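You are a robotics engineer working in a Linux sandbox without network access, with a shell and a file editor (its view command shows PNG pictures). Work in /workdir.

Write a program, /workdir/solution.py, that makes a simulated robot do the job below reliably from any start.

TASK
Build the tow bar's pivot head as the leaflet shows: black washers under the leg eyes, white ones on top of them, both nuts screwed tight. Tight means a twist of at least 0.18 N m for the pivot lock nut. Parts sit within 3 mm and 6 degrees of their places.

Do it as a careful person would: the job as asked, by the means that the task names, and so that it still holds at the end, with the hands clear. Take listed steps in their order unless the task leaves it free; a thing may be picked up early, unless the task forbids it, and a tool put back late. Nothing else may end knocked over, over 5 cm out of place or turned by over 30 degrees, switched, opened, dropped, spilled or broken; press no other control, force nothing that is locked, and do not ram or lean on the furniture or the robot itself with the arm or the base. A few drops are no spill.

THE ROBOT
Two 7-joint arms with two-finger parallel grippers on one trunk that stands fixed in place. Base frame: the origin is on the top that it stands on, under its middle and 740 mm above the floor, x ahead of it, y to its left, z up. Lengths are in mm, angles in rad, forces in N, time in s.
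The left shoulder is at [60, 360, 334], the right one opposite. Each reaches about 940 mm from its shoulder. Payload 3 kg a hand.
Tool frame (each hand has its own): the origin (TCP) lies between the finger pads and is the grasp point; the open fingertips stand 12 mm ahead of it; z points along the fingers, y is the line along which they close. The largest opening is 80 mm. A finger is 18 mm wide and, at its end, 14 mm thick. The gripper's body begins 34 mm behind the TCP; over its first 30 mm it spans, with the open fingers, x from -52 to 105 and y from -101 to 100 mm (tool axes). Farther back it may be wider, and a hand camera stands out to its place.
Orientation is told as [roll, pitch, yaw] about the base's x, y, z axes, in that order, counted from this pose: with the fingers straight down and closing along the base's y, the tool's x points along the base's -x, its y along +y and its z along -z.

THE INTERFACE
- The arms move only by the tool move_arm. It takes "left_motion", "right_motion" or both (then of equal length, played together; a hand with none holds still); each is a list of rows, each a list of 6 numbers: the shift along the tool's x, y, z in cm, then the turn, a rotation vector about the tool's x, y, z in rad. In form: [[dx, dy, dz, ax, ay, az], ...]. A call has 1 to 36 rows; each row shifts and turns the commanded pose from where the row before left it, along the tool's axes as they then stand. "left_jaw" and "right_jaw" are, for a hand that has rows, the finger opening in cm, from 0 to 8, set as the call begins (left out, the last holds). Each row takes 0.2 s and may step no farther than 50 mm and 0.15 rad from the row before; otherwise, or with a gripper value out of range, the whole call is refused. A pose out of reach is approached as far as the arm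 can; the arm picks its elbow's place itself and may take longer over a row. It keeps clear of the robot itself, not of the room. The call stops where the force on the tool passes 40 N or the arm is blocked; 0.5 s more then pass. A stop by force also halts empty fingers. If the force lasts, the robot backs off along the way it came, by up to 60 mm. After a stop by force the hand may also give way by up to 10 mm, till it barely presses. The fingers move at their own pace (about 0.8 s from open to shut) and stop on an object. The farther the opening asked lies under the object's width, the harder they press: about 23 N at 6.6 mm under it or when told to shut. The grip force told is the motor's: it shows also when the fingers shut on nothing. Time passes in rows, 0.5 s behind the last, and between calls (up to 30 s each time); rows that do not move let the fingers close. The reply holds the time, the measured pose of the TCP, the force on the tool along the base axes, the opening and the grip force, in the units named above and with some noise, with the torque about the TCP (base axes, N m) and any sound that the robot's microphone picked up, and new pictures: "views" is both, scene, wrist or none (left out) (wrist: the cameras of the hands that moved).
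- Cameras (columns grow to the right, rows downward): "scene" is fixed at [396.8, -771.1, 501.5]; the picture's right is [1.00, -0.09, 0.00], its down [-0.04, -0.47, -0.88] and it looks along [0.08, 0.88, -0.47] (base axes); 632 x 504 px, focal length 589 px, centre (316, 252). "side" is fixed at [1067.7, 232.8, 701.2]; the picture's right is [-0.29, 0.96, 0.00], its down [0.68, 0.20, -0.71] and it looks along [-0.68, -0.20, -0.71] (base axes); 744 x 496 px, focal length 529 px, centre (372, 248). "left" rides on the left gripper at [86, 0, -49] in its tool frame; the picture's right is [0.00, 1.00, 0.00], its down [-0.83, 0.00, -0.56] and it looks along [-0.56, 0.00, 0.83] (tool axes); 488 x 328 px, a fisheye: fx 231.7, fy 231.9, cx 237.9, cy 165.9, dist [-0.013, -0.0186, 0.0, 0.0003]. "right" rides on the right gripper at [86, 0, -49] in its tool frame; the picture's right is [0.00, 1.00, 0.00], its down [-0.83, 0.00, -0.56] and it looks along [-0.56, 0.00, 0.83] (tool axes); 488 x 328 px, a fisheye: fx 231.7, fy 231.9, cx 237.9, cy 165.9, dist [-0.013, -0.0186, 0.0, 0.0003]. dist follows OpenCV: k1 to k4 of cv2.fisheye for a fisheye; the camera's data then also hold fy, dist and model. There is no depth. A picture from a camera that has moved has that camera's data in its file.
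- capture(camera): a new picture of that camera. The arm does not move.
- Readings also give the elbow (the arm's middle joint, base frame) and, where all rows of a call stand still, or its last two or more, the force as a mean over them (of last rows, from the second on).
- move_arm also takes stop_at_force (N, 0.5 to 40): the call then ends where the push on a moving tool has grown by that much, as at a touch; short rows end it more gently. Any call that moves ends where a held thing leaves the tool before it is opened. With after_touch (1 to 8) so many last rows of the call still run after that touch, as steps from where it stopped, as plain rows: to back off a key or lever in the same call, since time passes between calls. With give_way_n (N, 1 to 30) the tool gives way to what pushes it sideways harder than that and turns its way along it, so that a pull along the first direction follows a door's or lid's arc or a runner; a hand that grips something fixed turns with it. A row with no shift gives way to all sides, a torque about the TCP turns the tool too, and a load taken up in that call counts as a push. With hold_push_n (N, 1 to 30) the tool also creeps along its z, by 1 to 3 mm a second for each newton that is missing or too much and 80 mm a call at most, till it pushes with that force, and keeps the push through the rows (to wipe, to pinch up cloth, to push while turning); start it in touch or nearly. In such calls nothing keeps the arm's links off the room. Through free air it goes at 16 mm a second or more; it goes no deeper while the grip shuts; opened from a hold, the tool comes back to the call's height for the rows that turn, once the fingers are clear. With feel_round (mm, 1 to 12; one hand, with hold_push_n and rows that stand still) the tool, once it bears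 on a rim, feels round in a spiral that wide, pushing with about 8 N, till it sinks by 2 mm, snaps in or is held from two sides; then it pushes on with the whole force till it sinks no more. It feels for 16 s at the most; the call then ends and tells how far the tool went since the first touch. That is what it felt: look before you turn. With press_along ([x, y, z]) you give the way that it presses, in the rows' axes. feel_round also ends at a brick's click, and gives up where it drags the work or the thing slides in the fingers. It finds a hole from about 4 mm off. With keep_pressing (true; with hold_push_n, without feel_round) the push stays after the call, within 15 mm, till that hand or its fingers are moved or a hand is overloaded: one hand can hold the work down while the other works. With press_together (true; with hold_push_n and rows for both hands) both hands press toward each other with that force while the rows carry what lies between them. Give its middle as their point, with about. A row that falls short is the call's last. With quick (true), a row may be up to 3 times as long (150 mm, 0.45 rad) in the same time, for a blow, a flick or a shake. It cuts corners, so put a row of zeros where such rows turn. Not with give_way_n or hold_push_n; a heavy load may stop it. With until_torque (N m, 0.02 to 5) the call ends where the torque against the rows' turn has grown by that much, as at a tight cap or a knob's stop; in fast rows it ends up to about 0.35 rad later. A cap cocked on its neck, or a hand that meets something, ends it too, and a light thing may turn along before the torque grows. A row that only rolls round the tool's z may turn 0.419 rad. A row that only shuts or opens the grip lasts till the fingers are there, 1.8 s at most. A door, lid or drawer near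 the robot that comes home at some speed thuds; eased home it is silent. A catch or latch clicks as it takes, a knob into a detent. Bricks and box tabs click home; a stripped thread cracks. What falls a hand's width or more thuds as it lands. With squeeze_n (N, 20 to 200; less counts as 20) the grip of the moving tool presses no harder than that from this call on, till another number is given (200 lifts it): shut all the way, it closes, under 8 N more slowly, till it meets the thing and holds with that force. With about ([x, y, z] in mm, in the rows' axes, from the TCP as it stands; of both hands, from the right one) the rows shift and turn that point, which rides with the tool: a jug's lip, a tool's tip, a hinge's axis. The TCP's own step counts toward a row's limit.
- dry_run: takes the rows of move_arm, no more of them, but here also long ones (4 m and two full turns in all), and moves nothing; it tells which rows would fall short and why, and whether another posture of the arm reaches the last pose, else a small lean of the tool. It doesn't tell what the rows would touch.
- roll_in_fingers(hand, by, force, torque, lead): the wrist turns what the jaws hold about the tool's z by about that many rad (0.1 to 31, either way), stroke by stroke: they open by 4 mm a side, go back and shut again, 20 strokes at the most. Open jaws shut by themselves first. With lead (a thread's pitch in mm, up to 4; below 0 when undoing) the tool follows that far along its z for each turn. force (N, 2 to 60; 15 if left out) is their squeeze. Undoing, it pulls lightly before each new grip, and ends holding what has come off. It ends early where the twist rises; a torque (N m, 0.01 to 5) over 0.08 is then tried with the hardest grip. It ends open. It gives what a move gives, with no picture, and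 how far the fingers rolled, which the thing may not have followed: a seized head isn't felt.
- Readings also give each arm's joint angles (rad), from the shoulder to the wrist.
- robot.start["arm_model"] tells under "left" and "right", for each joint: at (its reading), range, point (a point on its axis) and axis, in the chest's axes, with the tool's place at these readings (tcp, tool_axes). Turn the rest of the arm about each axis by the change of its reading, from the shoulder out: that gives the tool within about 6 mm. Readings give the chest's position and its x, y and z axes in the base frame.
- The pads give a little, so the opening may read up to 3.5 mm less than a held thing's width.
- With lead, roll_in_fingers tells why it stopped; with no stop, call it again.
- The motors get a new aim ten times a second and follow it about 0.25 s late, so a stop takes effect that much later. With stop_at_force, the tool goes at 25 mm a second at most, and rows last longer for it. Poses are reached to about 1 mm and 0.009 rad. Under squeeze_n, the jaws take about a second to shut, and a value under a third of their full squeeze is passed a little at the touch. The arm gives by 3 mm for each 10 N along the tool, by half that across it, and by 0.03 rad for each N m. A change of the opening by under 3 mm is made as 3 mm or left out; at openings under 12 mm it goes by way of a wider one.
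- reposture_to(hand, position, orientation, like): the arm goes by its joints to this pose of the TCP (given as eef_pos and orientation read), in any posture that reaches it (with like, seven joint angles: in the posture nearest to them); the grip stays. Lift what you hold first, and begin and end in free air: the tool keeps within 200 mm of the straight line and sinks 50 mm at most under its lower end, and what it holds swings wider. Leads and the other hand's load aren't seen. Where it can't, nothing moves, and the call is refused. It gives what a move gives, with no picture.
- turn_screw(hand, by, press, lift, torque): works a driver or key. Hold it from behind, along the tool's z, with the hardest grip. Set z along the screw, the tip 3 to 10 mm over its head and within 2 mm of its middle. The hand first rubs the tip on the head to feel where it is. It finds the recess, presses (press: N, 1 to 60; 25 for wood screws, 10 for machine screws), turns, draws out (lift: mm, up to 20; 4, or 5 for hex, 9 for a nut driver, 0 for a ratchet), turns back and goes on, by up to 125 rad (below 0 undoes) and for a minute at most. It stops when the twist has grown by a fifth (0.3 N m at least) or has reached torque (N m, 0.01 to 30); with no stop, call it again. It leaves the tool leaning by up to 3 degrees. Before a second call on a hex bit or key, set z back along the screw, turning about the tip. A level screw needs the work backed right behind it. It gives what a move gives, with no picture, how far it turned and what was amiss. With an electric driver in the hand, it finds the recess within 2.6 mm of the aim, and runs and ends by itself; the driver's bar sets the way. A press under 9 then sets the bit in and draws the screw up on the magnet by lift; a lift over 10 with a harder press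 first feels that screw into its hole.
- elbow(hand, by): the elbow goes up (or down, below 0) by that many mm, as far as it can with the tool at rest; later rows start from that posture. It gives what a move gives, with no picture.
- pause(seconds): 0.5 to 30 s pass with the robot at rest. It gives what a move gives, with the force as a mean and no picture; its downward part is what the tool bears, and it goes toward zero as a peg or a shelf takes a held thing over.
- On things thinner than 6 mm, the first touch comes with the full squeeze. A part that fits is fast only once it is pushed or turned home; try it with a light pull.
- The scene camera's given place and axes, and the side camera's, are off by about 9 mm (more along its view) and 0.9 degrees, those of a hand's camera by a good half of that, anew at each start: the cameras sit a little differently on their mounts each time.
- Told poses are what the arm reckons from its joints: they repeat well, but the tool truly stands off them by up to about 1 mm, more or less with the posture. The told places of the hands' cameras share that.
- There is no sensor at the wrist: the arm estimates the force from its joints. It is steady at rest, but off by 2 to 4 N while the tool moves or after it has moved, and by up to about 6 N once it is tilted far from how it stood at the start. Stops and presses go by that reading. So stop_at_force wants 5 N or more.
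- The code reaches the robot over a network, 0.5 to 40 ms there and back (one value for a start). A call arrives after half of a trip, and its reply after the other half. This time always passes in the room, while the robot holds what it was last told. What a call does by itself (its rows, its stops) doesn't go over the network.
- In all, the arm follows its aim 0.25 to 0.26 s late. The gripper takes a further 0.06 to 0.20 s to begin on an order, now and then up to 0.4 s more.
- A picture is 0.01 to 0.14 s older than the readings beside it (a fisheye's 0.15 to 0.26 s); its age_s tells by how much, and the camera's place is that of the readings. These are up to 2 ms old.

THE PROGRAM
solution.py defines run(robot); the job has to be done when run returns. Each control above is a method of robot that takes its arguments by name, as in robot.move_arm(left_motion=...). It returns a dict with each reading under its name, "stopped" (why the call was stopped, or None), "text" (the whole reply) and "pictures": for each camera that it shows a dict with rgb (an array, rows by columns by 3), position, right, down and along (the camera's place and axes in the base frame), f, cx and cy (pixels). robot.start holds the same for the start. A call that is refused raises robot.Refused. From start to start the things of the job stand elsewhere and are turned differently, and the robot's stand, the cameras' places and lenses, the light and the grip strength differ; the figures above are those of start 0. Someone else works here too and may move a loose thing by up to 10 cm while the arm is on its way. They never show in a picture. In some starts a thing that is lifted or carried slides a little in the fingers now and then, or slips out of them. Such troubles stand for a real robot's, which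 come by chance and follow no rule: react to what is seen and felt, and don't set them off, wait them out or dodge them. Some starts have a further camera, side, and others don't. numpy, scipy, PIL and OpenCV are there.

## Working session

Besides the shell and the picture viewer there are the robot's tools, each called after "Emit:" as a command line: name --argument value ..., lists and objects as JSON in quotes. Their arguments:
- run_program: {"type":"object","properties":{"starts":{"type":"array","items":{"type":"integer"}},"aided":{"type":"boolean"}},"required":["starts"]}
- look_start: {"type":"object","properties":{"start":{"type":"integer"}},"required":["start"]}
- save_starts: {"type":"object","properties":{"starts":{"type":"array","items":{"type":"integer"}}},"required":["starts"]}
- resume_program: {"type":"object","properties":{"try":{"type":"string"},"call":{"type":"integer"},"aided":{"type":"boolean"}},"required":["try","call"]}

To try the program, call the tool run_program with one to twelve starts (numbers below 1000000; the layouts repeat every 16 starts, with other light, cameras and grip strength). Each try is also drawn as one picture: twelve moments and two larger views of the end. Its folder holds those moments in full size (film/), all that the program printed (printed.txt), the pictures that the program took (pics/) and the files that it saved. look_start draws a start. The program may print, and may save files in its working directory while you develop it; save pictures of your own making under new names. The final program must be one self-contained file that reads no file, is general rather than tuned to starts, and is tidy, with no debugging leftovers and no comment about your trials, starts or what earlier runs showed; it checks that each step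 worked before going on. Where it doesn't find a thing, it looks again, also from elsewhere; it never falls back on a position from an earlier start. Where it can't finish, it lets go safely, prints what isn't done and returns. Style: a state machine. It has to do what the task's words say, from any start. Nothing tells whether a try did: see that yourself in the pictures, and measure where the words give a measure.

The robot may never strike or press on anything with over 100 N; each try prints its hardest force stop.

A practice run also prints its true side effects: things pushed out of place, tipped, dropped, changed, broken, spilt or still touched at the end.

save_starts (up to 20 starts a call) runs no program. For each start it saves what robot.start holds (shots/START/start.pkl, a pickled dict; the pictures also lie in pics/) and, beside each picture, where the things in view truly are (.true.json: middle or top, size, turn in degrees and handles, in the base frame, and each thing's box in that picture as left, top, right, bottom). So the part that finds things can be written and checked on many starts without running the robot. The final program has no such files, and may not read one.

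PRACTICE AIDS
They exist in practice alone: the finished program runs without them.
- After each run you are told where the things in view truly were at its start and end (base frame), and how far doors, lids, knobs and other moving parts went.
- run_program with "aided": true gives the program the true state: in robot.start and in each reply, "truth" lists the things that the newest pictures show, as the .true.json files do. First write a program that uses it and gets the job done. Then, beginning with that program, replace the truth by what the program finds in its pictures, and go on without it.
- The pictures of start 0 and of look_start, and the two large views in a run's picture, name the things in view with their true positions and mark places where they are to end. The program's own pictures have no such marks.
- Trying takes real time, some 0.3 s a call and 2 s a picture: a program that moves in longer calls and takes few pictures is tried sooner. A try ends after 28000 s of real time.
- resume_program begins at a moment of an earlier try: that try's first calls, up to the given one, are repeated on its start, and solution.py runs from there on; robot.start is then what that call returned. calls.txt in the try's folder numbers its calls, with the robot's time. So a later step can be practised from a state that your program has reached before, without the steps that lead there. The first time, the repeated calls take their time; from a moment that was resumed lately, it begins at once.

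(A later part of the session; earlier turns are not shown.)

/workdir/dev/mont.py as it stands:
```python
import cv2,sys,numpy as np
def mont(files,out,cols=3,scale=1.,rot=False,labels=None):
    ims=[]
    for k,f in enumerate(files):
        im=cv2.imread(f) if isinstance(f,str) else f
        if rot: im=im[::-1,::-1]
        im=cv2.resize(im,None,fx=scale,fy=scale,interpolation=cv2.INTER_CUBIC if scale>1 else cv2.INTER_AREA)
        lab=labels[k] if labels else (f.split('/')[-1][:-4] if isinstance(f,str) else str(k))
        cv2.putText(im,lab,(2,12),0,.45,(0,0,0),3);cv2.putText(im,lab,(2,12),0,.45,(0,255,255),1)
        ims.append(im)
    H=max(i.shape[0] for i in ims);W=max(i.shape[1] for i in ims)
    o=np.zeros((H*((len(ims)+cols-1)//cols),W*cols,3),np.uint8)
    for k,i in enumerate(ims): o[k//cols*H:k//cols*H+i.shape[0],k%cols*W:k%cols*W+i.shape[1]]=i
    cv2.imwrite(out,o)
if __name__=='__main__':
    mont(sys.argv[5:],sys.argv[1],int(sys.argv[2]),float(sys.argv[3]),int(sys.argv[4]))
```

```bash
cd /workdir; cat src/a_vision.py | sed -n 1,330p
```

```text
"""Builds the tow bar's pivot head on its yoke, as the leaflet shows.

The order is: bumper, bushings, black washers, leg eyes, white washers, top plate, bolt washers,
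lock nuts. The left arm does the work by its hand camera, with the right one parked. Each part is
found by its colour and outline, measured from two sides, gripped, measured again in the hand,
lowered by touch and then checked in its place. Job is the state machine.

Lengths are in mm and angles in degrees.
"""
import copy
from collections import Counter
from dataclasses import dataclass, replace
from enum import Enum, auto
from functools import cached_property
from itertools import product

import cv2
import numpy as np
from scipy.spatial.transform import Rotation

# ---------------------------------------------------------------------------------------------
# Geometry
# ---------------------------------------------------------------------------------------------

UP = np.array([0.0, 0.0, 1.0])


def unit(v):
    return v / (np.linalg.norm(v, axis=-1, keepdims=True) + 1e-12)


def heading(angle):
    return np.array([np.cos(np.radians(angle)), np.sin(np.radians(angle)), 0.0])


def bearing(v):
    return float(np.degrees(np.arctan2(v[1], v[0])))


def wrap(angle, period=360.0):
    return (angle + period / 2) % period - period / 2


def apart(a, b):
    """Distance in the ground plan."""
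    return float(np.hypot(a[0] - b[0], a[1] - b[1]))


def ramp(value, low, high):
    return np.clip((value - low) / (high - low), 0.0, 1.0)


def grid(*axes):
    return np.array(list(product(*axes)), float)


def axes_of(place):
    """Axes of a place [x, y, z, yaw, tilt about x, tilt about y], or of several."""
    place = np.asarray(place)
    tilt = Rotation.from_rotvec(place[..., [4, 5, 5]] * (1, 1, 0), degrees=True)
    return (tilt * Rotation.from_rotvec(place[..., 3:4] * UP, degrees=True)).as_matrix()


def point_of(place, local):
    return place[:3] + np.asarray(local, float) @ axes_of(place).T


def place_from(origin, axes):
    hinge = np.cross(UP, axes[:, 2])
    tilt = unit(hinge) * np.arctan2(np.linalg.norm(hinge), axes[2, 2])
    yaw = bearing(Rotation.from_rotvec(-tilt).apply(axes[:, 0]))
    return np.array([*origin, yaw, *np.degrees(tilt[:2])])


def tilt_of(place):
    return float(np.hypot(place[4], place[5]))


# ---------------------------------------------------------------------------------------------
# The things of the job
# ---------------------------------------------------------------------------------------------

ALWAYS, FAR, NEAR = 0, 1, -1  # on which side of a thing, seen from the camera, an edge shows


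def circle(radius, z, shows=ALWAYS, x=0.0, y=0.0, count=32):
    """Edge points as rows of point, tangent and side. A negative radius makes a hole."""
    angle = 2 * np.pi * (np.arange(count) + 0.5) / count
    return np.array([[x + abs(radius) * c, y + abs(radius) * s, z,
                      -s * np.sign(radius), c * np.sign(radius), 0, shows]
                     for c, s in zip(np.cos(angle), np.sin(angle))])


def lines(corners, z, shows=ALWAYS, count=12):
    """Edge points along corners that are listed with the material on their left."""
    corners = np.column_stack([corners, np.broadcast_to(z, len(corners))])
    return np.array([[*(a + t * (b - a)), *unit(b - a), shows]
                     for a, b in zip(corners, corners[1:])
                     for t in np.linspace(0.08, 0.92, count)])


def rectangle(half, front, back):
    return [(-half, front), (half, front), (half, back), (-half, back), (-half, front)]


def arc(radius, angles):
    return [radius * heading(angle)[:2] for angle in angles]


def arch(radius, y, axis, angles, shows=ALWAYS):
    """Edge points along a circle that stands across y, with its middle at the height axis."""
    across, rise = np.transpose(arc(radius, angles))
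    return lines([(np.sign(y) * x, y) for x in across], axis + rise, shows, 1)


def lying(radius, length):
    """Outline of a cylinder that lies along y."""
    outline = []
    for end, (side, shows) in product((1, -1), ((1, FAR), (-1, NEAR))):
        x, rise = radius * heading(side * 162)[:2]
        outline += [arch(radius, end * length / 2, radius, side * np.arange(18, 163, 12), shows),
                    lines(end * np.array([(x, length / 2), (x, -length / 2)]), radius + rise, shows)]
    return outline


@dataclass(frozen=True)
class Grip:
    """A way to take a thing."""
    width: float        # between the pads
    side: float = 0.0   # the hand's yaw, counted from the thing's own
    y: float = 0.0      # where along the thing
    shift: float = 0.0  # of the fingers along their width, to get past a neighbour
    rise: float = 0.0   # of the fingers over their usual height, to keep the hand off a bolt


def grips(width, sides=range(0, 360, 15), spots=(0,), shifts=(0,), rises=(0,)):
    return tuple(Grip(width, side, y, shift, rise)
                 for rise, y, shift, side in product(rises, spots, shifts, sides))


@dataclass(eq=False)
class Kind:
    """A kind of thing. Its origin lies on its underside, on the axis of its hole."""
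    name: str
    colour: str
    height: float
    outline: list            # edges at which its colour ends
    radius: float            # of the blob that it makes in a picture
    details: tuple = ()      # further edges
    middle: float = 0.0      # y of the blob
    period: float = 0.0      # turn after which it looks the same; 0 if round
    level: float = 0.0       # height at which it is usually laid out
    tips: float = 0.0        # height of the fingertips over its underside, if nothing stops them
    grips: tuple = ()        # the ways to take it, the best first
    give: float = 3.5        # how much less than its width the jaws may read when they hold it
    lies: bool = False       # on its side, so that it looks the same when rolled about its y
    trim: tuple = ()         # points of a blue ring that tell it from other metal

    @property
    def thin(self):
        return self.height < 5

    @property
    def width(self):
        return self.grips[0].width

    @cached_property
    def border(self):
        return np.vstack(self.outline)

    @cached_property
    def edges(self):
        return np.vstack([*self.outline, *self.details])

    @cached_property
    def hull(self):
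        """Points that span its body."""
        return np.vstack([self.edges[:, :3] * (1, 1, 0) + z * UP for z in (0, self.height)])

    @cached_property
    def bounds(self):
        return np.array([self.hull.min(axis=0), self.hull.max(axis=0)])

    def leeway(self, shift, rise, turn, tilt=0):
        return [shift, shift, rise, turn if self.period else 0, tilt, tilt]


LEVELS = (0.0, 4.0, 13.0)  # bench, tray floor, tray rails
DECK = 51.0                # top of the yoke's tube, and of the top plate
TALLEST = 37.0             # top of the tallest loose part
BOLT_X, BOLT_TOP, PIN_TOP, BUSHING_TOP = 46.0, 73.0, 32.0, 43.0
SPLAY, ASIDE = 18.0, (0, 5, -5)
YOKE_PLATE = [(-32, 68), (-78.1, 22), (-78.1, -32.2), (78.1, -32.2), (78.1, 22), (32, 68)]
HEXAGON = arc(13.8, range(0, 361, 60))
THRUST_EDGES = [circle(22.9, 2.8, FAR), circle(22.9, 1.4, NEAR),
                circle(-12.5, 3.1, FAR), circle(-12.4, 1.8, NEAR)]

YOKE = Kind("yoke", "grey", 30, radius=90, middle=45, period=360,
            outline=[lines(YOKE_PLATE, 10.7, FAR), lines(YOKE_PLATE, 0.0, NEAR),
                     lines(rectangle(25.05, 48.6, 164.9), 47.8, FAR)],
            details=(lines(rectangle(20.15, 92.85, 107.15), DECK, count=8),
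                     circle(6.4, BOLT_TOP, x=-BOLT_X), circle(6.4, BOLT_TOP, x=BOLT_X)))
BUMPER = Kind("red bumper", "red", 28, radius=15, level=4, tips=19, give=6,
              grips=grips(24, rises=(0, 3)),
              outline=[circle(12.9, 27.2, FAR), circle(12.8, 0.6, NEAR)],
              details=(circle(-5.45, 27.3, count=20),))
BUSHING = Kind("bushing", "orange", 31, radius=14, level=4, tips=21, grips=grips(24, rises=(0, 4)),
               outline=[circle(11.8, 30.6, FAR), circle(11.65, 0.4, NEAR)],
               details=(circle(11.95, 30.2, NEAR), circle(-8.3, 30.35)))
BLACK = Kind("black thrust washer", "dark", 4, THRUST_EDGES, radius=23, level=13, tips=-3.5,
             grips=grips(46))
WHITE = Kind("white thrust washer", "white", 4, THRUST_EDGES, radius=23, level=13, tips=-2.2,
             grips=grips(46))
LEG = Kind("leg eye", "grey", 23, radius=23, period=360, level=4, tips=14,
           outline=[circle(22.5, 22.5, count=40)[np.r_[0:25, 35:40]],
                    circle(-12.95, 22.6, FAR), circle(-12.9, 21.2, NEAR),
                    lines([(-12.3, -22), (-12.3, -91.8), (12.3, -91.8), (12.3, -22)], 22.6)],
           grips=grips(25, (-90, 90), (-34, -47, -60))
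           + grips(45, [*range(-45, 46, 15), *range(135, 226, 15)]))
PLATE = Kind("top plate", "green", 8, radius=65, period=180, level=13, tips=0.5,
             outline=[lines(rectangle(72, -25, 25), 7.7, FAR), lines(rectangle(72, -25, 25), 0.3, NEAR),
                      circle(-8.6, 8, FAR, x=-BOLT_X), circle(-8.6, 8, FAR, x=BOLT_X)],
             grips=grips(50, (0, 180), shifts=(0, 20, -20)))
WASHER = Kind("bolt washer", "grey", 3, radius=15, tips=-3, grips=grips(30, shifts=ASIDE),
              outline=[circle(14.3, 3.0, FAR), circle(14.55, 1.7, NEAR),
                       circle(-8.85, 2.9, FAR), circle(-8.75, 1.85, NEAR)])
NUT = Kind("lock nut", "blue", 16, radius=11, level=4, tips=5,
           outline=[circle(11.1, 15.15), circle(-8.25, 15.7, FAR), circle(-8.2, 14.8, NEAR)],
           grips=grips(24, range(30, 390, 60)))


def toppled(kind, radius, length):
    """A round part that lies on its side, to be taken across or by its ends."""
    across = grips(24, (-90, 90), shifts=ASIDE)
    by_ends = grips(length, (0, 180), shifts=ASIDE, rises=(0, 6, 2 * radius - 13))
    return Kind(f"fallen {kind.name}", kind.colour, 2 * radius, lying(radius, length), radius=15,
                period=180, tips=7, grips=across + by_ends, give=kind.give, lies=True)


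# How the parts that can topple look when they have. A nut's sloping faces mirror the bench.
FALLEN = {
    BUMPER: [toppled(BUMPER, 12.9, 27.6)],
    BUSHING: [toppled(BUSHING, 11.9, 30.6)],
    NUT: [Kind("fallen lock nut", "grey", 24, [lines(rectangle(6.9, -8, 5.6), 24, count=8)],
               details=(arch(11.1, 7.8, 12, range(30, 151, 12)),
                        lines(rectangle(13.8, -8, 5.6), 12, NEAR, 2)),
               trim=(arch(10.8, 7.2, 12, range(40, 141, 20)),), radius=9, period=360, tips=7, lies=True,
               grips=grips(26, [-90], shifts=ASIDE) + grips(16, (0, 180), shifts=ASIDE, rises=(0, 6))),
          Kind("upturned lock nut", "grey", 16,
               [lines(HEXAGON, 15, FAR, 6), lines(HEXAGON, 1, NEAR, 6)], details=(circle(-8, 16),),
               radius=13, period=60, tips=7, grips=grips(24, range(0, 360, 60)))]}


# ---------------------------------------------------------------------------------------------
# Seeing
# ---------------------------------------------------------------------------------------------

FINGER_ROW = 235                          # the fingers stand in a hand's picture below this row
BENCH_TINT = np.array([1.21, 1.0, 0.77])  # the bench top's colour under white light


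def sample(image, pixels, method=cv2.INTER_LINEAR):
    pixels = np.asarray(pixels, np.float32)
    if not pixels.size:
        return np.zeros(pixels.shape[:-1] + image.shape[2:])
    flat = pixels.reshape(-1, *pixels.shape[-2:])
    values = cv2.remap(image, flat[..., 0], flat[..., 1], method)
    return values.reshape(pixels.shape[:-1] + image.shape[2:])


class Picture:
    """A picture of a hand camera, with the camera's mount error taken out of its place."""

    def __init__(self, data, mount, bench):
        u, _, vt = np.linalg.svd(np.array([data["right"], data["down"], data["along"]]).T)
        self.told = np.array(data["position"], float), u @ vt
        self.focal = np.array([data["f"], data["fy"]])
        self.centre = np.array([data["cx"], data["cy"]])
        self.bend = np.append(data["dist"][::-1], 1.0)
        self.rgb = cv2.GaussianBlur(data["rgb"].astype(np.float32), (0, 0), 0.6)
        self.bench = bench
        self.n = data.get("n")  #D
        self.clear = np.zeros(self.rgb.shape[:2], np.uint8)  # what lens and fingers leave free
        cv2.circle(self.clear, self.centre.astype(int), 228, 1, -1)
        self.clear[:4] = self.clear[FINGER_ROW:] = 0
        self.set_mount(mount)

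    def set_mount(self, mount):
        position, axes = self.told
        self.p = position + axes @ mount[:3]
        self.R = axes @ Rotation.from_rotvec(mount[3:], degrees=True).as_matrix()

    def with_mount(self, mount):
        other = copy.copy(self)
        other.set_mount(mount)
        return other

    @cached_property
    def colours(self):
        """For each colour name, how well each pixel fits it, from 0 to 1."""
        red, green, blue = np.moveaxis(np.log((self.rgb + 3) / (self.bench + 3) * BENCH_TINT), 2, 0)
        r, b = red - green, blue - green
        cool = ramp(b - r, -0.38, -0.18)
        maps = {"red": ramp(r, 0.65, 0.95) * ramp(b - r, -1.9, -1.6) * ramp(red, -0.9, -0.5),
                "green": ramp(-r, 0.06, 0.18) * ramp(-b, 0.0, 0.1),
                "blue": ramp(b - r, 0.02, 0.25)}
        near_red = cv2.dilate(maps["red"] * ramp(b, -0.5, -0.3), np.ones((7, 7), np.uint8))
        maps["orange"] = ramp(r, 0.23, 0.35) * ramp(b, -0.35, -0.5) * (1 - near_red)
        maps["grey"] = cool * (1 - maps["green"]) * ramp(b - r, 0.4, 0.2)
        maps["dark"] = maps["grey"] * ramp(green, 0.3, -0.05)
        maps["white"] = maps["grey"] * ramp(green, 0.0, 0.3)
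        maps["ground"] = (1 - cool) * ramp(r, 0.38, 0.28)
        yellow = ramp(cv2.GaussianBlur(b, (0, 0), 1.0), -0.55, -0.85)
        steps = [np.hypot(*np.gradient(cv2.GaussianBlur(image, (0, 0), 1.0)))
                 for image in (green, yellow / 2)]
        maps["clutter"] = np.maximum(ramp(np.maximum(*steps), 0.025, 0.08), 1 - maps["ground"])
        return {name: image.astype(np.float32) for name, image in maps.items()}

    def project(self, points):
        q = (points - self.p) @ self.R
        off = np.hypot(q[..., 0], q[..., 1]) + 1e-9
        angle = np.arctan2(off, q[..., 2])
        scale = angle * np.polyval(self.bend, angle ** 2) / off
        return q[..., :2] * scale[..., None] * self.focal + self.centre

    def shows(self, pixels):
        row, column = (np.clip(pixels[..., 1 - k], 0, self.clear.shape[k] - 1).round().astype(int)
                       for k in (0, 1))
        return self.clear[row, column] > 0
```

```bash
cd /workdir; cat src/a_vision.py | sed -n 330,640p
```

```text
    def silhouette(self, points):
        """The pixels that a body spanned by these points covers, with a margin."""
        hull = cv2.convexHull(self.project(points).round().astype(np.int32))
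        mask = cv2.fillConvexPoly(np.zeros_like(self.clear), hull, 1)
        return cv2.polylines(mask, [hull], True, 1, 7) > 0

    def without(self, hidden):
        """The same picture, less these pixels."""
        other = copy.copy(self)
        other.clear = self.clear * ~hidden
        return other

    def on_dark(self, area):
        """The same picture, with the dark surface that fills most of an area counted as ground."""
        light, other = self.rgb[..., 1] + 3, copy.copy(self)
        if (area & (self.clear > 0)).any():
            usual = np.percentile(light[area & (self.clear > 0)], 40)
            dull = (area * ramp(light / usual, 1.8, 1.4) * self.colours["grey"]).astype(np.float32)
            other.colours = dict(self.colours, grey=self.colours["grey"] - dull,
                                 ground=np.maximum(self.colours["ground"], dull))
        return other

    def in_hand(self, origin, axes):
        """The same picture in the hand's frame, with the room between the fingers counted in."""
        other = copy.copy(self)
        other.p, other.R = (self.p - origin) @ axes, axes.T @ self.R
        other.clear = np.zeros_like(self.clear)
        other.clear[4:-4, 20:-20] = 1
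        return other

    def plan(self, colour, z, step):
        """A colour as it would lie on the level z: the points, the colour and what is in view."""
        span = np.arange(-1.2, 1.2, step / (self.p[2] - z)) * (self.p[2] - z)
        x, y = np.meshgrid(self.p[0] + span, self.p[1] + span)
        points = np.stack([x, y, np.full_like(x, z)], axis=-1)
        pixels = self.project(points)
        return points, sample(self.colours[colour], pixels), self.shows(pixels)

    def edges_near(self, points, tangents, reach):
        """The strongest edge within reach pixels across each point: pixels, normals, found."""
        pixels = self.project(points)
        along = unit(self.project(points + 0.05 * tangents) - pixels)
        normal = along[:, ::-1] * (1, -1)
        offsets = np.arange(-reach - 1, reach + 1.01, 0.25)
        line = pixels[:, None] + offsets[:, None] * normal[:, None]
        profile = sum(sample(self.rgb, line + k * along[:, None], cv2.INTER_CUBIC)
                      for k in (-1, 0, 1)) / 3
        slope = np.linalg.norm(profile[:, 4:] - profile[:, :-4], axis=2)
        before, here, after, offsets = slope[:, :-2], slope[:, 1:-1], slope[:, 2:], offsets[3:-3]
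        strength = here * ((here > before) & (here >= after)) * np.exp(-(offsets / reach) ** 2 / 2)
        peak = np.arange(len(points)), strength.argmax(axis=1)
        curve = np.minimum(before[peak] - 2 * here[peak] + after[peak], -1e-6)
        offset = offsets[peak[1]] + 0.125 * (before[peak] - after[peak]) / curve
        return pixels + offset[:, None] * normal, normal, strength[peak] > 0.045 * self.bench[1]


def set_out(edges, place, picture):
    """Edges of a thing at one place or at several: points, tangents, outward normals, shown."""
    axes = np.swapaxes(axes_of(place), -1, -2)
    points = edges[:, :3] @ axes + place[..., None, :3]
    outward = np.cross(edges[:, 3:6], UP) @ axes
    shown = ((picture.p - points) * outward).sum(axis=-1) * edges[:, 6] <= 0
    return points, edges[:, 3:6] @ axes, outward, shown


def contrast(picture, kind, places, margin=1.5):
    """For each place, how much more of the kind's colour lies inside its outline than outside."""
    places = np.atleast_2d(places)
    points, _, outward, shown = set_out(kind.border, places, picture)
    inside, outside = (picture.project(points + k * margin * outward) for k in (-1, 1))
    colour = picture.colours[kind.colour]
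    gain = (sample(colour, inside) - sample(colour, outside)) * picture.shows(outside)
    for ring in kind.trim:
        blue = sample(picture.colours["blue"], picture.project(set_out(ring, places, picture)[0]))
        gain *= 1.5 * ramp(blue.mean(axis=1, keepdims=True), 0, 0.6)
    return (gain * shown).sum(axis=1) / shown.sum(axis=1)


def adjust(scene, guess, spread, reaches, start=None):
    """Fits values so that the edges of scene(values) fall on those in the pictures.

    scene gives (picture, edges, place) triples; spread is each value's leeway about guess, 0 to
    hold it. Returns the values and the share of the edge points that fit.
    """
    guess, spread = np.array(guess, float), np.array(spread, float)
    values = np.array(guess if start is None else start, float)
    free = np.flatnonzero(spread)
    stiffness = spread[free] ** -2
    for reach in reaches:
        matches, total = [], 0
        for picture, edges, place in scene(values):
            points, tangents, _, shown = set_out(edges, place, picture)
            pixels, normals, found = picture.edges_near(points, tangents, reach)
            shown &= picture.shows(pixels)
            total += shown.sum()
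            matches.append([a[shown & found] for a in (edges[:, :3], pixels, normals)])

        def misses(trial):
            return np.concatenate([
                ((picture.project(point_of(place, local)) - pixels) * normals).sum(axis=1)
                for (picture, _, place), (local, pixels, normals) in zip(scene(trial), matches)])

        miss = misses(values)
        slopes = np.stack([(misses(values + 1e-3 * e) - miss) / 1e-3
                           for e in np.eye(len(values))[free]], axis=1)
        step = np.zeros(len(free))
        for _ in range(6):
            weighted = slopes.T / (1 + ((miss + slopes @ step) / (reach / 4)) ** 2)
            step = -np.linalg.solve(weighted @ slopes + np.diag(stiffness),
                                    weighted @ miss + stiffness * (values - guess)[free])
        values[free] += step
    return values, float((np.abs(miss + slopes @ step) < 0.75).sum() / max(total, 20))


def fit(pictures, kind, place, spread, reaches=(4, 3, 2, 1.5)):
    return adjust(lambda at: [(p, kind.edges, at) for p in pictures], place, spread, reaches)


def blobs(picture, kind, level, count):
    """Middles of the patches that have about the kind's colour and size, the clearest first."""
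    step = max(1.25, kind.radius / 15)
    points, colour, shown = picture.plan(kind.colour, level + kind.height, step)
    ground = picture.plan("ground", level + kind.height, step)[1]
    span = np.arange(-round(1.5 * kind.radius / step), round(1.5 * kind.radius / step) + 1) * step
    off = np.hypot(*np.meshgrid(span, span)) / kind.radius
    disc, band = (off < 1).astype(np.float32), ((off > 1.15) & (off < 1.5)).astype(np.float32)
    other = np.maximum(ground, 0.4 * (1 - colour))
    score = (cv2.filter2D(colour * shown, -1, disc / disc.sum())
             * cv2.filter2D(other * shown, -1, band / band.sum()) ** 2)
    peaks = (score >= cv2.dilate(score, np.ones(disc.shape, np.uint8)[::2, ::2])) & (score > 0.02)
    return points[peaks][np.argsort(-score[peaks])[:count]] - kind.height * UP


def starkest(picture, kind, places, margin):
    return places[contrast(picture, kind, places, margin).argmax()]


def tilted(kind, centres, tilts, step, yaw=0.0):
    """Places of a thing, tilted by these angles and every way, with its middle at the centres."""
    places = np.array([[*centre, yaw, *tilt * heading(way)[:2]]
                       for tilt in tilts for way in range(0, 360, step) for centre in centres])
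    places[:, :3] -= kind.height / 2 * axes_of(places)[:, :, 2]
    return places


def settle(picture, kind, middle, leaning=False):
    """The place of a thing that lies about a blob's middle, and a score from 0 to 1."""
    span = np.linspace(-1, 1, 9) * min(0.8 * kind.radius, 28)
    yaws = np.arange(0, kind.period, 7.5) if kind.period else [0]
    places = grid(middle[0] + span, middle[1] + span, [middle[2]], yaws, [0], [0])
    places[:, :3] -= kind.middle * axes_of(places)[:, :, 1]
    if leaning:
        centres = grid(span[2:-2], span[2:-2], [0]) + middle + kind.height * UP
        places = tilted(kind, centres + 7 * unit(picture.p - middle), (20, 38), 30)
    step = span[1] - span[0]
    place = starkest(picture, kind, places, max(1.5, 0.8 * step))
    for scale in (0.5, 0.25):
        span = np.arange(-2, 3) * scale
        moves = grid(span * step, span * step, [0], span * 6 if kind.period else [0], [0], [0])
        place = starkest(picture, kind, place + moves, max(1.2, scale * step))
    place, share = fit([picture], kind, place, kind.leeway(3, 6, 3, 8 * leaning))
    return place, share * float(contrast(picture, kind, place)[0])


def make_out(picture, kind, middle):
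    """The same, whether it lies flat or, being a ring, leans on something."""
    flat = settle(picture, kind, middle)
    return best([flat, settle(picture, kind, middle, True)]) if kind.thin and flat[1] < 0.3 else flat


def finds(pictures, kind, count, level=None, where=np.any):
    """Places, each with its score, at which the pictures may show a thing of that kind."""
    return [make_out(picture, kind, middle) for picture in pictures
            for middle in blobs(picture, kind, level or kind.level, count) if where(middle)]


def best(results):
    """Of pairs of a place and a score, the one that scores highest."""
    return max(results, key=lambda result: result[1], default=(None, 0.0))


def assess(pictures, kind, place, spread, reaches=(4, 3, 2, 1.5)):
    """A fitted place and its quality, from 0 to 2: edges that fit plus contrast in colour."""
    place, share = fit(pictures, kind, place, spread, reaches)
    return place, share + float(np.mean([contrast(picture, kind, place) for picture in pictures]))


def crossing(pictures, points):
    """The point nearest to the lines of sight from each camera through its point."""
    across = [np.eye(3) - np.outer(d, d) for d in (unit(q - p.p) for p, q in zip(pictures, points))]
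    return np.linalg.solve(sum(across) + 1e-4 * np.eye(3),
                           sum(a @ p.p for a, p in zip(across, pictures)) + 1e-4 * points[0])


def centre_of(pictures, kind, rough):
    """The middle of the blob near a rough place, by its directions in these pictures."""
    middles = [min([rough[:3] + 25, *blobs(picture, kind, rough[2], 12)], key=lambda m: apart(m, rough))
               for picture in pictures]
    return crossing(pictures, np.array(middles) + kind.height * UP)


def fit_flat(pictures, kind, place, levels):
    """Place and quality of a thing that lies flat, from where the first picture alone put it."""
    sight = place[:3] + kind.height * UP - pictures[0].p
    origins = (place[:3] + sight * (level - place[2]) / sight[2] for level in levels)
    return best(assess(pictures, kind, [*origin, place[3], 0, 0], kind.leeway(4, 6, 4), (5, 3, 2, 1.5))
                for origin in origins)


def fit_leaning(pictures, kind, centre, guesses):
    """Place and quality of a thing that leans on something, by its centre or from other guesses."""
    span = np.arange(-4, 5, 2)
    centres = centre + grid(span, span, 1.5 * span[1:-1])
    places = tilted(kind, centres, (15, 28, 41), 20, guesses[0][3])
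    score = sum(contrast(picture, kind, places, 2.0) for picture in pictures).reshape(-1, len(centres))
    places = places.reshape(len(score), -1, 6)[np.arange(len(score)), score.argmax(axis=1)]
    return best(assess(pictures, kind, guess, kind.leeway(3, 3, 4, 8), (5, 4, 3, 2, 1.5))
                for guess in [*guesses, *places[np.argsort(-score.max(axis=1))[:6]]])


def unrolled(kind, place):
    """The same place of a thing that lies on its side, with no roll about its length."""
    along = axes_of(place)[:, 1]
    across = unit(np.cross(along, UP))
    axes = np.column_stack([across, along, np.cross(across, along)])
    return place_from(point_of(place, kind.height / 2 * UP) - kind.height / 2 * axes[:, 2], axes)


def measure(pictures, kind, rough):
    """A thing's place by pictures from two sides, and the quality of the fit."""
    centre = centre_of(pictures, kind, rough)
    raised = make_out(pictures[0], kind, centre - kind.height / 2 * UP)[0]
    place, quality = best([fit_flat(pictures, kind, rough, (rough[2], raised[2], *LEVELS)),
                           fit_flat(pictures, kind, raised, [raised[2]])])
    leaning, merit = fit_leaning(pictures, kind, centre, [place, rough])
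    if kind.lies:
        leaning = unrolled(kind, leaning)
    note("  " + kind.name[-9:], place[:4], quality, "leaning", leaning, merit, pic=True)  #D
    level = min(LEVELS, key=lambda z: abs(z - place[2]))
    if merit > quality + (0.1 if kind.thin else 0.2) and tilt_of(leaning) > 5:
        place, quality = leaning, merit
    elif abs(level - place[2]) < (2.5 if kind.thin else 4.4):
        place[2] = level
        place = fit(pictures, kind, place, kind.leeway(3, 0, 3))[0]
    return place, quality * (-2 < place[2] < BOLT_TOP + 5)


def bench_colour(shots):
    """The usual colour of the warm, pale surface that fills the middle of these pictures."""
    rgb = np.vstack([shot["rgb"][10:150:4, 100:380:4].reshape(-1, 3) for shot in shots]) + 1.0
    r, b = np.log(rgb[:, [0, 2]] / rgb[:, 1:2]).T
    return np.median(rgb[(r > 0.06) & (r < 0.42) & (b < -0.12) & (b > -0.62)], axis=0)


def seen(pictures, colour, points):
    """A colour at points, one layer for each picture; nan where it does not show them."""
    layers = []
    for picture in pictures:
        pixels = picture.project(points)
        layers.append(np.where(picture.shows(pixels), sample(picture.colours[colour], pixels), np.nan))
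    return np.array(layers)


def clutter(pictures, patches):
    """How far each patch of points is from bare ground, by the picture that shows it barest."""
    return np.nan_to_num(seen(pictures, "clutter", patches), nan=1.0).mean(axis=-1).min(axis=0)


def crowding(pictures, points):
    """How many of these points may lie in a loose thing or a tray, for all that the pictures show."""
    points = points[points[:, 2] < TALLEST]
    if not len(points):
        return 0
    ground = np.nan_to_num(seen(pictures, "ground", points)).max(axis=0) > 0.5
    bare = clutter(pictures, points[:, None]) < 0.5
    return int((~np.where(points[:, 2] < LEVELS[-1] + 1, bare, ground)).sum())


def flats_of_nut(pictures, place):
    """The direction of a nut's flats, from the metal that its corners add around the blue ring."""
    angles = np.arange(0, 360, 5)
    rim = np.array([place[:3] + r * heading(a) + 13 * UP for a in angles for r in (12.3, 13.0)])
    metal = np.nansum(1 - seen(pictures, "ground", rim), axis=0)
    sixfold = np.sum(metal * np.exp(6j * np.radians(np.repeat(angles, 2))))
    return float(np.degrees(np.angle(sixfold))) / 6 + 30


def find_leaflet(pictures, yoke):
    """The foot of the sheet that stands behind the yoke: a point, its way back, its half width."""
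    along, found = np.arange(-400.0, 401.0, 10.0), []
    for angle in yoke[3] + np.arange(-45, 46, 2):
        back, side = heading(angle + 90), heading(angle)
        feet = (yoke[:3] + np.arange(100.0, 450.0, 4.0)[:, None, None] * back
                + along[:, None] * side)
        border = seen(pictures, "white", feet + 6 * back) * seen(pictures, "ground", feet - 6 * back)
        border = np.nan_to_num(border).max(axis=0)
        row = border.sum(axis=1).argmax()
        if border[row].sum() > 12:
            ends = np.percentile(along[border[row] > 0.3], [2, 98])
            middle = feet[row].mean(axis=0) + ends.mean() * side
            found.append(((middle, back, max(np.ptp(ends), 420) / 2), border[row].sum()))
    return best(found)[0]
```

```bash
cd /workdir; cat src/b_arm.py; cat dev/pv.py dev/res.py dev/t4.py dev/e15.py
```

```text
# ---------------------------------------------------------------------------------------------
# Moving
# ---------------------------------------------------------------------------------------------

FINGERS_DOWN = np.diag([-1.0, 1.0, -1.0])
TIP = 12.5                           # the fingertips' lead on the TCP
LENS = np.array([-86.0, 0.0, 49.0])  # the camera, in the hand's frame
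WRIST, FOREARM = 207.0, 190.0        # the wrist's place behind the TCP, the forearm's swing about it
SHOULDER, OTHER_SHOULDER, MAST = (60, 360), (60, -360), (0, 0)
REACH = 790.0
CRAMPED = 180.0                      # this near the idle arm's base, the hand cannot stand upright
STILL = [0.0] * 6
PARKED = (0.45, -0.2, -2.02, 1.7, 0.0, 1.4, 0.0)  # joints of the idle arm, turned off the bench


@dataclass(frozen=True)
class Pose:
    """A pose of the hand, whose x points away from its camera. A lean below 0 lifts the camera."""
    p: np.ndarray
    yaw: float
    lean: float = 0.0
    roll: float = 0.0

    @cached_property
    def axes(self):
        return Rotation.from_euler("ZXY", [self.yaw, self.roll, -self.lean], degrees=True).as_matrix()

    def moved(self, shift):
        return replace(self, p=self.p + shift)

    def at(self, z):
        return self.moved((z - self.p[2]) * UP)

    def back(self, distance):
        return self.moved(distance * self.axes[:, 2])

    def on_fingertip(self, opening, side):
        """The pose that has the lower edge of one fingertip where this one has its TCP."""
        return self.moved(self.axes @ (9 * np.sign(self.lean), side * (opening / 2 + 7), TIP))


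def between(path, step, turn):
    """Poses along a path, after its first one, no more than step and turn apart."""
    for a, b in zip(path, path[1:]):
        first, last = (np.array([end.yaw, end.lean, end.roll]) for end in (a, b))
        count = int(np.ceil(max(np.linalg.norm(b.p - a.p) / step, np.linalg.norm(last - first) / turn)))
        for t in np.arange(1, count + 1) / max(count, 1):
            yield Pose(a.p + t * (b.p - a.p), *(first + t * (last - first)))


def view(target, yaw, height, angle, aside=0):
    """The pose whose camera stands height above the target and sees it angle off the vertical."""
    camera = target + height * (UP - np.tan(np.radians(angle)) * heading(yaw))
    return Pose(camera - Pose(camera, yaw + aside).axes @ LENS, yaw + aside)


def easy_yaw(point):
    """The yaw in the middle of the wrist's range when the hand is over this point."""
    return bearing(point[:2] - SHOULDER) - 45


def wound(pose):
    """The same pose, its yaw counted as the wrist has to turn to it."""
    middle = easy_yaw(pose.p)
    return replace(pose, yaw=middle + wrap(pose.yaw - middle))


def within_reach(pose):
    wrist_range = 152 + 0.7 * abs(pose.lean)
    return apart(pose.p, SHOULDER) < REACH and abs(pose.yaw - easy_yaw(pose.p)) < wrist_range


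def from_idle_arm(point):
    return heading(bearing(point[:2] - OTHER_SHOULDER))


def way_out(pose, low, high, slant=0.0):
    """A path up to a height that first leads away from the idle arm, if that is near."""
    away = from_idle_arm(pose.p) * max(CRAMPED + 100 - apart(pose.p, OTHER_SHOULDER), 0)
    low = max(low, pose.p[2])
    return [pose.moved(slant * away).at(low), pose.moved(away).at(low), pose.moved(away).at(high)]


def grazes_mast(pose):
    """Whether the forearm would have to swing round the mast."""
    line = np.linspace(SHOULDER, pose.p[:2], 30)
    return bool(np.linalg.norm(line - MAST, axis=1).min() < 100)


class Arm:
    """The left arm, which does all the work."""

    def __init__(self, robot):
        self.robot, self.reply = robot, robot.start
        self.take_stock()

    @property
    def p(self):
        return np.array(self.reply["left_eef_pos"], float)

    @property
    def axes(self):
        return Rotation.from_euler("xyz", self.reply["left_orientation"]).as_matrix()

    @property
    def width(self):
        return self.reply["left_gripper_width"]

    @property
    def shot(self):
        return self.reply["pictures"]["left"]

    def take_stock(self):
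        """Counts further rows from where the hand is, as the robot does after a stop."""
        yaw = bearing(self.axes[:, 1]) - 90
        lean = float(np.degrees(np.arcsin(-self.axes[:, 2] @ heading(yaw))))
        self.pose, self.aimed_axes = wound(Pose(self.p, yaw, lean)), self.axes

    def take_place(self):
        """Counts further rows from the measured position, which takes out what it is off by."""
        self.pose = replace(self.pose, p=self.p)

    def rows(self, path, step, turn):
        rows, p, tool = [], self.pose.p, self.aimed_axes @ FINGERS_DOWN
        for pose in between([self.pose, *path], step, turn):
            then = pose.axes @ FINGERS_DOWN
            turning = Rotation.from_matrix(tool.T @ then).as_rotvec()
            rows.append(np.append((pose.p - p) @ tool / 10, turning).tolist())
            p, tool = pose.p, then
        return rows

    def can_go(self, path):
        rows = self.rows(path, 250, 45)
        return not rows or "fall short" not in self.robot.dry_run(left_motion=rows)["text"]

    def play(self, rows, look=False, **controls):
        """Sends rows in as many calls as it takes; tells whether they all ran."""
        while rows:
            part, rows = rows[:36], rows[36:]
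            views = "wrist" if look and not rows else "none"
            self.reply = self.robot.move_arm(left_motion=part, views=views, **controls)
            if self.reply["stopped"]:
                return False
        return True

    def move(self, *path, step=40, turn=7.5, look=False, **controls):
        """Goes along the path and tells whether it got to the end."""
        rows = self.rows(path, step, turn)
        if rows:
            self.pose, self.aimed_axes = path[-1], path[-1].axes
        ran = self.play(rows + [STILL] * (1 + look), look, **controls)
        twist = Rotation.from_matrix(self.axes.T @ self.aimed_axes).magnitude()
        arrived = ran and twist < 0.04 and np.linalg.norm(self.p - self.pose.p) < 5
        if not ran and "stop_at_force" in controls and twist < 0.02:
            self.take_place()
        elif not arrived:
            if ran: note("SHORT", self.p - self.pose.p, twist, controls)  #D
            self.take_stock()
        return arrived

    def home_in(self, pose):
        """Goes to a pose close by, in as many goes as it takes to get right onto it."""
        for _ in range(4):
            self.take_place()
            if not self.move(pose, step=8):
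                return False
            if apart(self.p, pose.p) < 0.35 and abs(self.p[2] - pose.p[2]) < 0.7:
                break
        return True

    def lower(self, distance, along=UP, step=1.5):
        """Goes down gently, by that distance or till it touches; tells whether it touched."""
        self.move(self.pose.moved(-distance * along), step=step, stop_at_force=6)
        return bool(self.reply["stopped"])

    def ease(self):
        """Lifts off what the hand bears on, so that the fingers can move."""
        if self.reply["stopped"] or self.p[2] > self.pose.p[2] + 1:
            self.move(self.pose.at(self.p[2] + 0.4))

    def set_jaws(self, opening, gently=False):
        if not self.play([STILL] * 5, left_jaw=opening / 10, squeeze_n=20 if gently else 200):
            self.take_stock()

    def feel_for_hole(self, radius):
        down = -UP @ self.aimed_axes @ FINGERS_DOWN
        self.play([STILL] * 3, hold_push_n=8, feel_round=radius, press_along=down.tolist())
        self.take_stock()

    def roll(self, angle, lead=0.0, **controls):
        """Turns clockwise about the TCP, sinking by the lead for each turn; tells how far."""
        yaw = self.pose.yaw
        end = replace(self.pose.moved(-lead * angle / 360 * UP), yaw=yaw - angle)
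        self.move(end, turn=22, **controls)
        return yaw - self.pose.yaw

    def twist(self):
        """The torque against turning clockwise, as a mean of several readings."""
        readings = []
        for _ in range(12):
            self.play([STILL])
            readings.append(self.reply["left_torque"][2])
        return float(np.mean(readings))

    def park_other(self):
        model = self.robot.start["arm_model"]["right"]
        p, tool = np.array(model["tcp"], float), np.array(model["tool_axes"]).T
        for joint in reversed(range(7)):
            turn = Rotation.from_rotvec(np.array(model["axis"][joint])
                                        * (PARKED[joint] - model["at"][joint])).as_matrix()
            p, tool = model["point"][joint] + turn @ (p - model["point"][joint]), turn @ tool
        self.reply = self.robot.reposture_to(
            hand="right", position=(p + self.robot.start["chest position"]).tolist(),
            orientation=Rotation.from_matrix(tool @ FINGERS_DOWN).as_euler("xyz").tolist(),
            like=list(PARKED))


# ---------------------------------------------------------------------------------------------
# Keeping clear
# ---------------------------------------------------------------------------------------------

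HAND_BOXES = [[(-32, -101, 34), (32, 101, 120)],    # body
              [(0, -30, 45), (52, 30, 120)],        # box on its front
              [(-105, -22, 34), (0, 22, 90)],       # camera
              [(-62, -62, 120), (62, 62, 300)]]     # wrist


def hand_boxes(opening):
    """The hand as boxes in its own frame, each given by two corners."""
    half = opening / 2
    finger = np.array([[(-9, half, -TIP), (9, half + 14, 5)], [(-11, half, 5), (11, half + 28, 34)]])
    return np.vstack([HAND_BOXES, finger, np.sort(finger * (1, -1, 1), axis=1)])


def spaced(low, high, step=10):
    return np.linspace(low, high, int(np.ceil((high - low) / step)) + 1)


HAND_POINTS = np.vstack([grid(*(spaced(a, b, 12) for a, b in zip(*box))) for box in HAND_BOXES[:3]])


def hand_at(pose):
    """Points that fill the hand's body."""
    return pose.p + HAND_POINTS @ pose.axes.T


def column(middle, radius, low, high):
    return np.vstack([circle(radius, z)[:, :3] for z in spaced(low, high, 20)]) + (*middle, 0)


def leaflet_points(foot, back, half):
    across, up = np.cross(back, UP), 0.48 * back + 0.88 * UP
    return foot + grid(spaced(-half, half, 20), spaced(0, 300, 20)) @ [across, up]


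ROBOT_POINTS = np.vstack([column(MAST, 60, 0, 140), column(MAST, 25, 140, 400),
                          column(OTHER_SHOULDER, 58, 0, 400)])
BOLTS = [column((x, 0), 8, 33, BOLT_TOP) for x in (-BOLT_X, BOLT_X)]
TUBE = grid(spaced(-25, 25), spaced(49, 165), [15, DECK])
YOKE_BODIES = [np.array([(*corner, z) for corner in YOKE_PLATE for z in (0, 12)]), TUBE, *BOLTS]
YOKE_POINTS = np.vstack([grid(spaced(-78, 78), spaced(-32, 22), [5]), TUBE, *BOLTS])


def above_tips(pose, points):
    """The points that stand higher than what the fingertips may come down on."""
    return points[points[:, 2] > pose.p[2] - TIP + 5]


def clearance(pose, boxes, points):
    """The least distance between boxes that ride with the hand and points of the room."""
    local = (points - pose.p) @ pose.axes
    gaps = np.maximum(np.maximum(boxes[:, :1] - local, local - boxes[:, 1:]), 0)
    return float(np.sqrt((gaps ** 2).sum(axis=-1).min()))
"""pv.py out cols scale RUN:n[,n..] ... : montage of the run's pictures by ordinal"""
import sys,glob; sys.path.insert(0,'/workdir/dev')
from mont import mont
def files(run): return sorted(glob.glob(f'/workdir/runs/{run}/pics/*_left.png'),key=lambda f:int(f.split('/')[-1].split('_')[0]))
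if __name__=='__main__':
    F=[];L=[]
    for a in sys.argv[4:]:
        run,ns=a.split(':'); fs=files(run)
        for n in ns.split(','): F.append(fs[int(n)]); L.append(f'{run[9:]}:{n}')
    mont(F,sys.argv[1],int(sys.argv[2]),float(sys.argv[3]),True,L)
"""res.py RUN STATE DONE [nth] : writes dev/hook.py that resumes there; prints the call"""
import sys,pickle,base64,zlib
def stream(f):
    with open(f,'rb') as h:
        while True:
            try: yield pickle.load(h)
            except EOFError: return
if __name__=='__main__':
    run,state,done=sys.argv[1:4]; n=int((sys.argv+[0])[4])
    d=[d for d in stream(f'/workdir/runs/{run}/states.pkl') if d['state']==state and d['done']==int(done)][n]
    open('/workdir/dev/hook.py','w').write('RESUME = %r\n'%base64.b64encode(zlib.compress(pickle.dumps(d))).decode()); print('call',d['call'])

_choose = Job.choose
def choose(self):
    if self.done == 12: print("GOT IT"); return None
    return _choose(self)
Job.choose = choose
from off import *
import sys
def job(run,state,done,nth=0):
    r=Run(run); d=[d for d in r.states if d['state']==state and d['done']==done][nth]
    K={k.name:k for k in [s.kind for s in V.STEPS]+[f for v in V.FALLEN.values() for f in v]}
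    J=V.Job.__new__(V.Job); J.__dict__.update(d); J.kind=K[d['kind']]; J.sought=K[d['sought']]; J.scan=[]; J.leads={J.sought:[]}
    J.arm=types.SimpleNamespace(pose=V.Pose(*d['arm'][0])); return r,J
if __name__=='__main__':
  out=[]
  for run,done,nth,ns in (('032_start38',10,0,(295,296)),('032_start38',13,0,(475,476)),('032_start44',2,1,(68,69)),('032_start38',6,0,(133,134))):
    try: r,J=job(run,'SEARCH',done,nth)
    except Exception as e: print(run,done,e); continue
    pics=[J.loose_in(r.pic(n)) for n in ns]; J.add_leads(J.sought,pics,0.04)
    print(run,J.sought.name,[(round(s,2),p[:3].round().tolist()) for p,s in sorted(J.leads[J.sought],key=lambda l:-l[1])[:5]])
    for p in pics: out.append((p.colours[J.sought.colour]*200*p.clear+55*p.clear).astype(np.uint8)[::-1,::-1])
  cv2.imwrite('../tmp/m.png',np.vstack([np.hstack(out[k::2]) for k in (0,1)]))
```

```bash
cd /workdir; ls runs/051_start121; grep -n -E "^(24[5-9]|25[0-2]) " runs/051_start121/trace.txt | cut -c1-330; grep -n -E "^(16[5-9]|17[0-1]) " runs/051_start121/trace.txt | cut -c1-330; cat dev/debug.py
```

```text
calls.txt
film
film.png
fits.pkl
log.txt
pics
printed.txt
solution.py
states.pkl
trace.txt
132:245 0 409.7 -130.3 77.7 0.002 0.002 2.531 104.2 107.9 537.9 -1.546 -0.684 2.487 1.981 0.648 0.691 -3.22
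133:246 0 409.7 -130.3 77.7 0.002 0.002 2.531 104.2 107.9 537.9 -1.546 -0.684 2.487 1.981 0.648 0.691 -3.22
134:247 0 409.8 -130.3 77.7 0.002 0.002 2.531 104.2 107.9 537.9 -1.546 -0.684 2.487 1.981 0.648 0.691 -3.22
135:249 0 401.2 -113.4 56.8 0.0 0.527 -0.543 108.2 50.1 424.9 -1.497 -1.147 2.128 1.543 0.972 1.6 -0.169
136:250 0 402.0 -114.0 56.3 0.005 0.536 -0.536 109.9 49.9 423.0 -1.506 -1.152 2.129 1.529 0.969 1.613 -0.161
137:251 0 401.5 -114.1 81.0 0.005 0.534 -0.54 105.9 53.0 436.0 -1.489 -1.115 2.101 1.541 0.946 1.639 -0.157
138:252 0 401.6 -113.9 80.8 -0.003 0.529 -0.543 106.1 53.1 437.0 -1.487 -1.112 2.101 1.55 0.951 1.632 -0.164
87:165 0 408.7 -131.5 78.0 0.002 0.0 2.367 95.9 104.1 533.0 -1.504 -0.707 2.442 1.974 0.693 0.714 -3.409
88:166 0 408.7 -131.5 78.0 0.002 0.0 2.367 95.9 104.1 533.0 -1.504 -0.707 2.442 1.974 0.693 0.714 -3.409
89:168 0 400.6 -114.9 56.7 0.007 0.529 -0.534 111.0 51.2 428.1 -1.511 -1.131 2.15 1.539 0.949 1.588 -0.148
90:169 0 400.5 -111.8 39.8 0.005 0.527 -0.538 110.9 48.9 420.0 -1.517 -1.152 2.166 1.543 0.965 1.564 -0.161
91:170 0 400.4 -111.9 65.6 -0.007 0.525 -0.544 107.9 53.1 434.9 -1.499 -1.11 2.138 1.562 0.946 1.592 -0.166
92:171 0 400.6 -111.8 65.4 -0.005 0.527 -0.544 107.9 53.1 434.9 -1.501 -1.11 2.14 1.562 0.946 1.592 -0.166


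class Spy:
    now = None
    def __init__(s, robot):
        s.r, s.start, s.Refused, s.n, s.pic, s.t, s.dry = robot, robot.start, robot.Refused, 0, 0, 0, 0
        Spy.now, s.keys = s, {'truth'}
    def __getattr__(s, name):
        def call(**kw):
            s.n += 1; s.dry += name == "dry_run"
            reply = getattr(s.r, name)(**kw)
            if reply.get("pictures"):
                s.pic += 1
                for d in reply["pictures"].values(): d["n"] = s.pic
            for k in set(reply) - set(s.start) - s.keys:
                if not any(w in k for w in ("stopped in", "mean force", "in reach", "went since", "leant", "fall short", "stops so", "heard", "joints allow")): s.keys.add(k); note("  key", k, reply[k])
            s.t = reply.get("time", s.t)
            if "left_joint angles" in reply:
                TRACE.write(" ".join(map(str, [s.n, int("leant" in reply["text"]), *reply["left_eef_pos"], *reply["left_orientation"], *reply["left_elbow"], *reply["left_joint angles"]])) + "\n"); TRACE.flush()
            if reply.get("stopped") and "as much as was asked" not in reply["stopped"] and "feel_round" not in kw: note("  !!", s.n, name, reply["stopped"])
            for line in reply["text"].split("\n"):
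                if "sound" in line or "heard" in line: note("  !!", s.n, line)
                if "leant" in line or "approached as far" in line: note("  !!", s.n, line, reply.get("left_eef_pos"), reply.get("left_elbow"))
            return reply
        return call


def note(*args, t=False, pic=False, extra=None):
    def f(a):
        if isinstance(a, (np.ndarray, list)) and len(a) and not isinstance(a[0], tuple):
            return "[" + " ".join(f"{v:.1f}" for v in np.ravel(a)) + "]"
        return f"{a:.2f}" if isinstance(a, (float, np.floating)) else str(a)
    s = Spy.now
    tail = [f"t={s.t:.0f} #{s.n}"] * t + [f"pic{s.pic}"] * pic
    if extra: tail += [l for l in extra["text"].split("\n") if not l.startswith(("left_", "right_", "chest", "time", "truth", "stops so", "left joints", "right joints"))]
    LOG.write(" ".join([*map(f, args), *tail]) + "\n"); LOG.flush()


LOG = open("log.txt", "w"); TRACE = open("trace.txt", "w")

FITS = []
_fit = fit
def fit(pictures, kind, place, spread, reaches=(4, 3, 2, 1.5)):
    import sys, pickle
    out = _fit(pictures, kind, place, spread, reaches)
    who = sys._getframe(1).f_code.co_name
    if who not in ("settle", "assess"):
        with open("fits.pkl", "ab") as f:
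            pickle.dump(dict(who=who, kind=kind.name, guess=np.array(place), place=out[0], share=out[1], bench=pictures[0].bench,
                             pics=[(p.n, p.p, p.R, np.packbits(p.clear[::4, ::4])) for p in pictures]), f)
    return out


RESUME = GOTO = None
def watch(job, state):
    import pickle, base64, zlib
    global RESUME
    if RESUME:
        d = pickle.loads(zlib.decompress(base64.b64decode(RESUME))); RESUME = None
        state = State[GOTO or d["state"]]; d.pop("state"); d.pop("call"); pose, job.arm.aimed_axes = d.pop("arm"); job.arm.pose = Pose(*pose)
        K = {s.kind.name: s.kind for s in STEPS}; d["leads"] = {K[k]: v for k, v in d["leads"].items()}; d["sought"] = K[d.get("sought", d["kind"])]; d["kind"] = K.get(d["kind"], d["sought"])
        d["grip"] = Grip(*d.get("grip", (d["kind"].width,))); job.__dict__.update(d)
    note(state.name, job.done, t=True)
    d = {k: v for k, v in job.__dict__.items() if k not in ("robot", "arm", "scan", "close_ups", "leads")}
    d.update(grip=tuple(job.grip.__dict__.values()), state=state.name, kind=job.kind.name, sought=job.sought.name, call=Spy.now.n, leads={k.name: v for k, v in job.leads.items()},
             arm=((job.arm.pose.p, job.arm.pose.yaw, job.arm.pose.lean), job.arm.aimed_axes))
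    with open("states.pkl", "ab") as f: pickle.dump(d, f)
    return state
```

```bash
cd /workdir; python3 dev/pv.py tmp/m.png 3 1.0 051_start121:11,75,109,143,147,151 && echo ok
```

```text
ok
```

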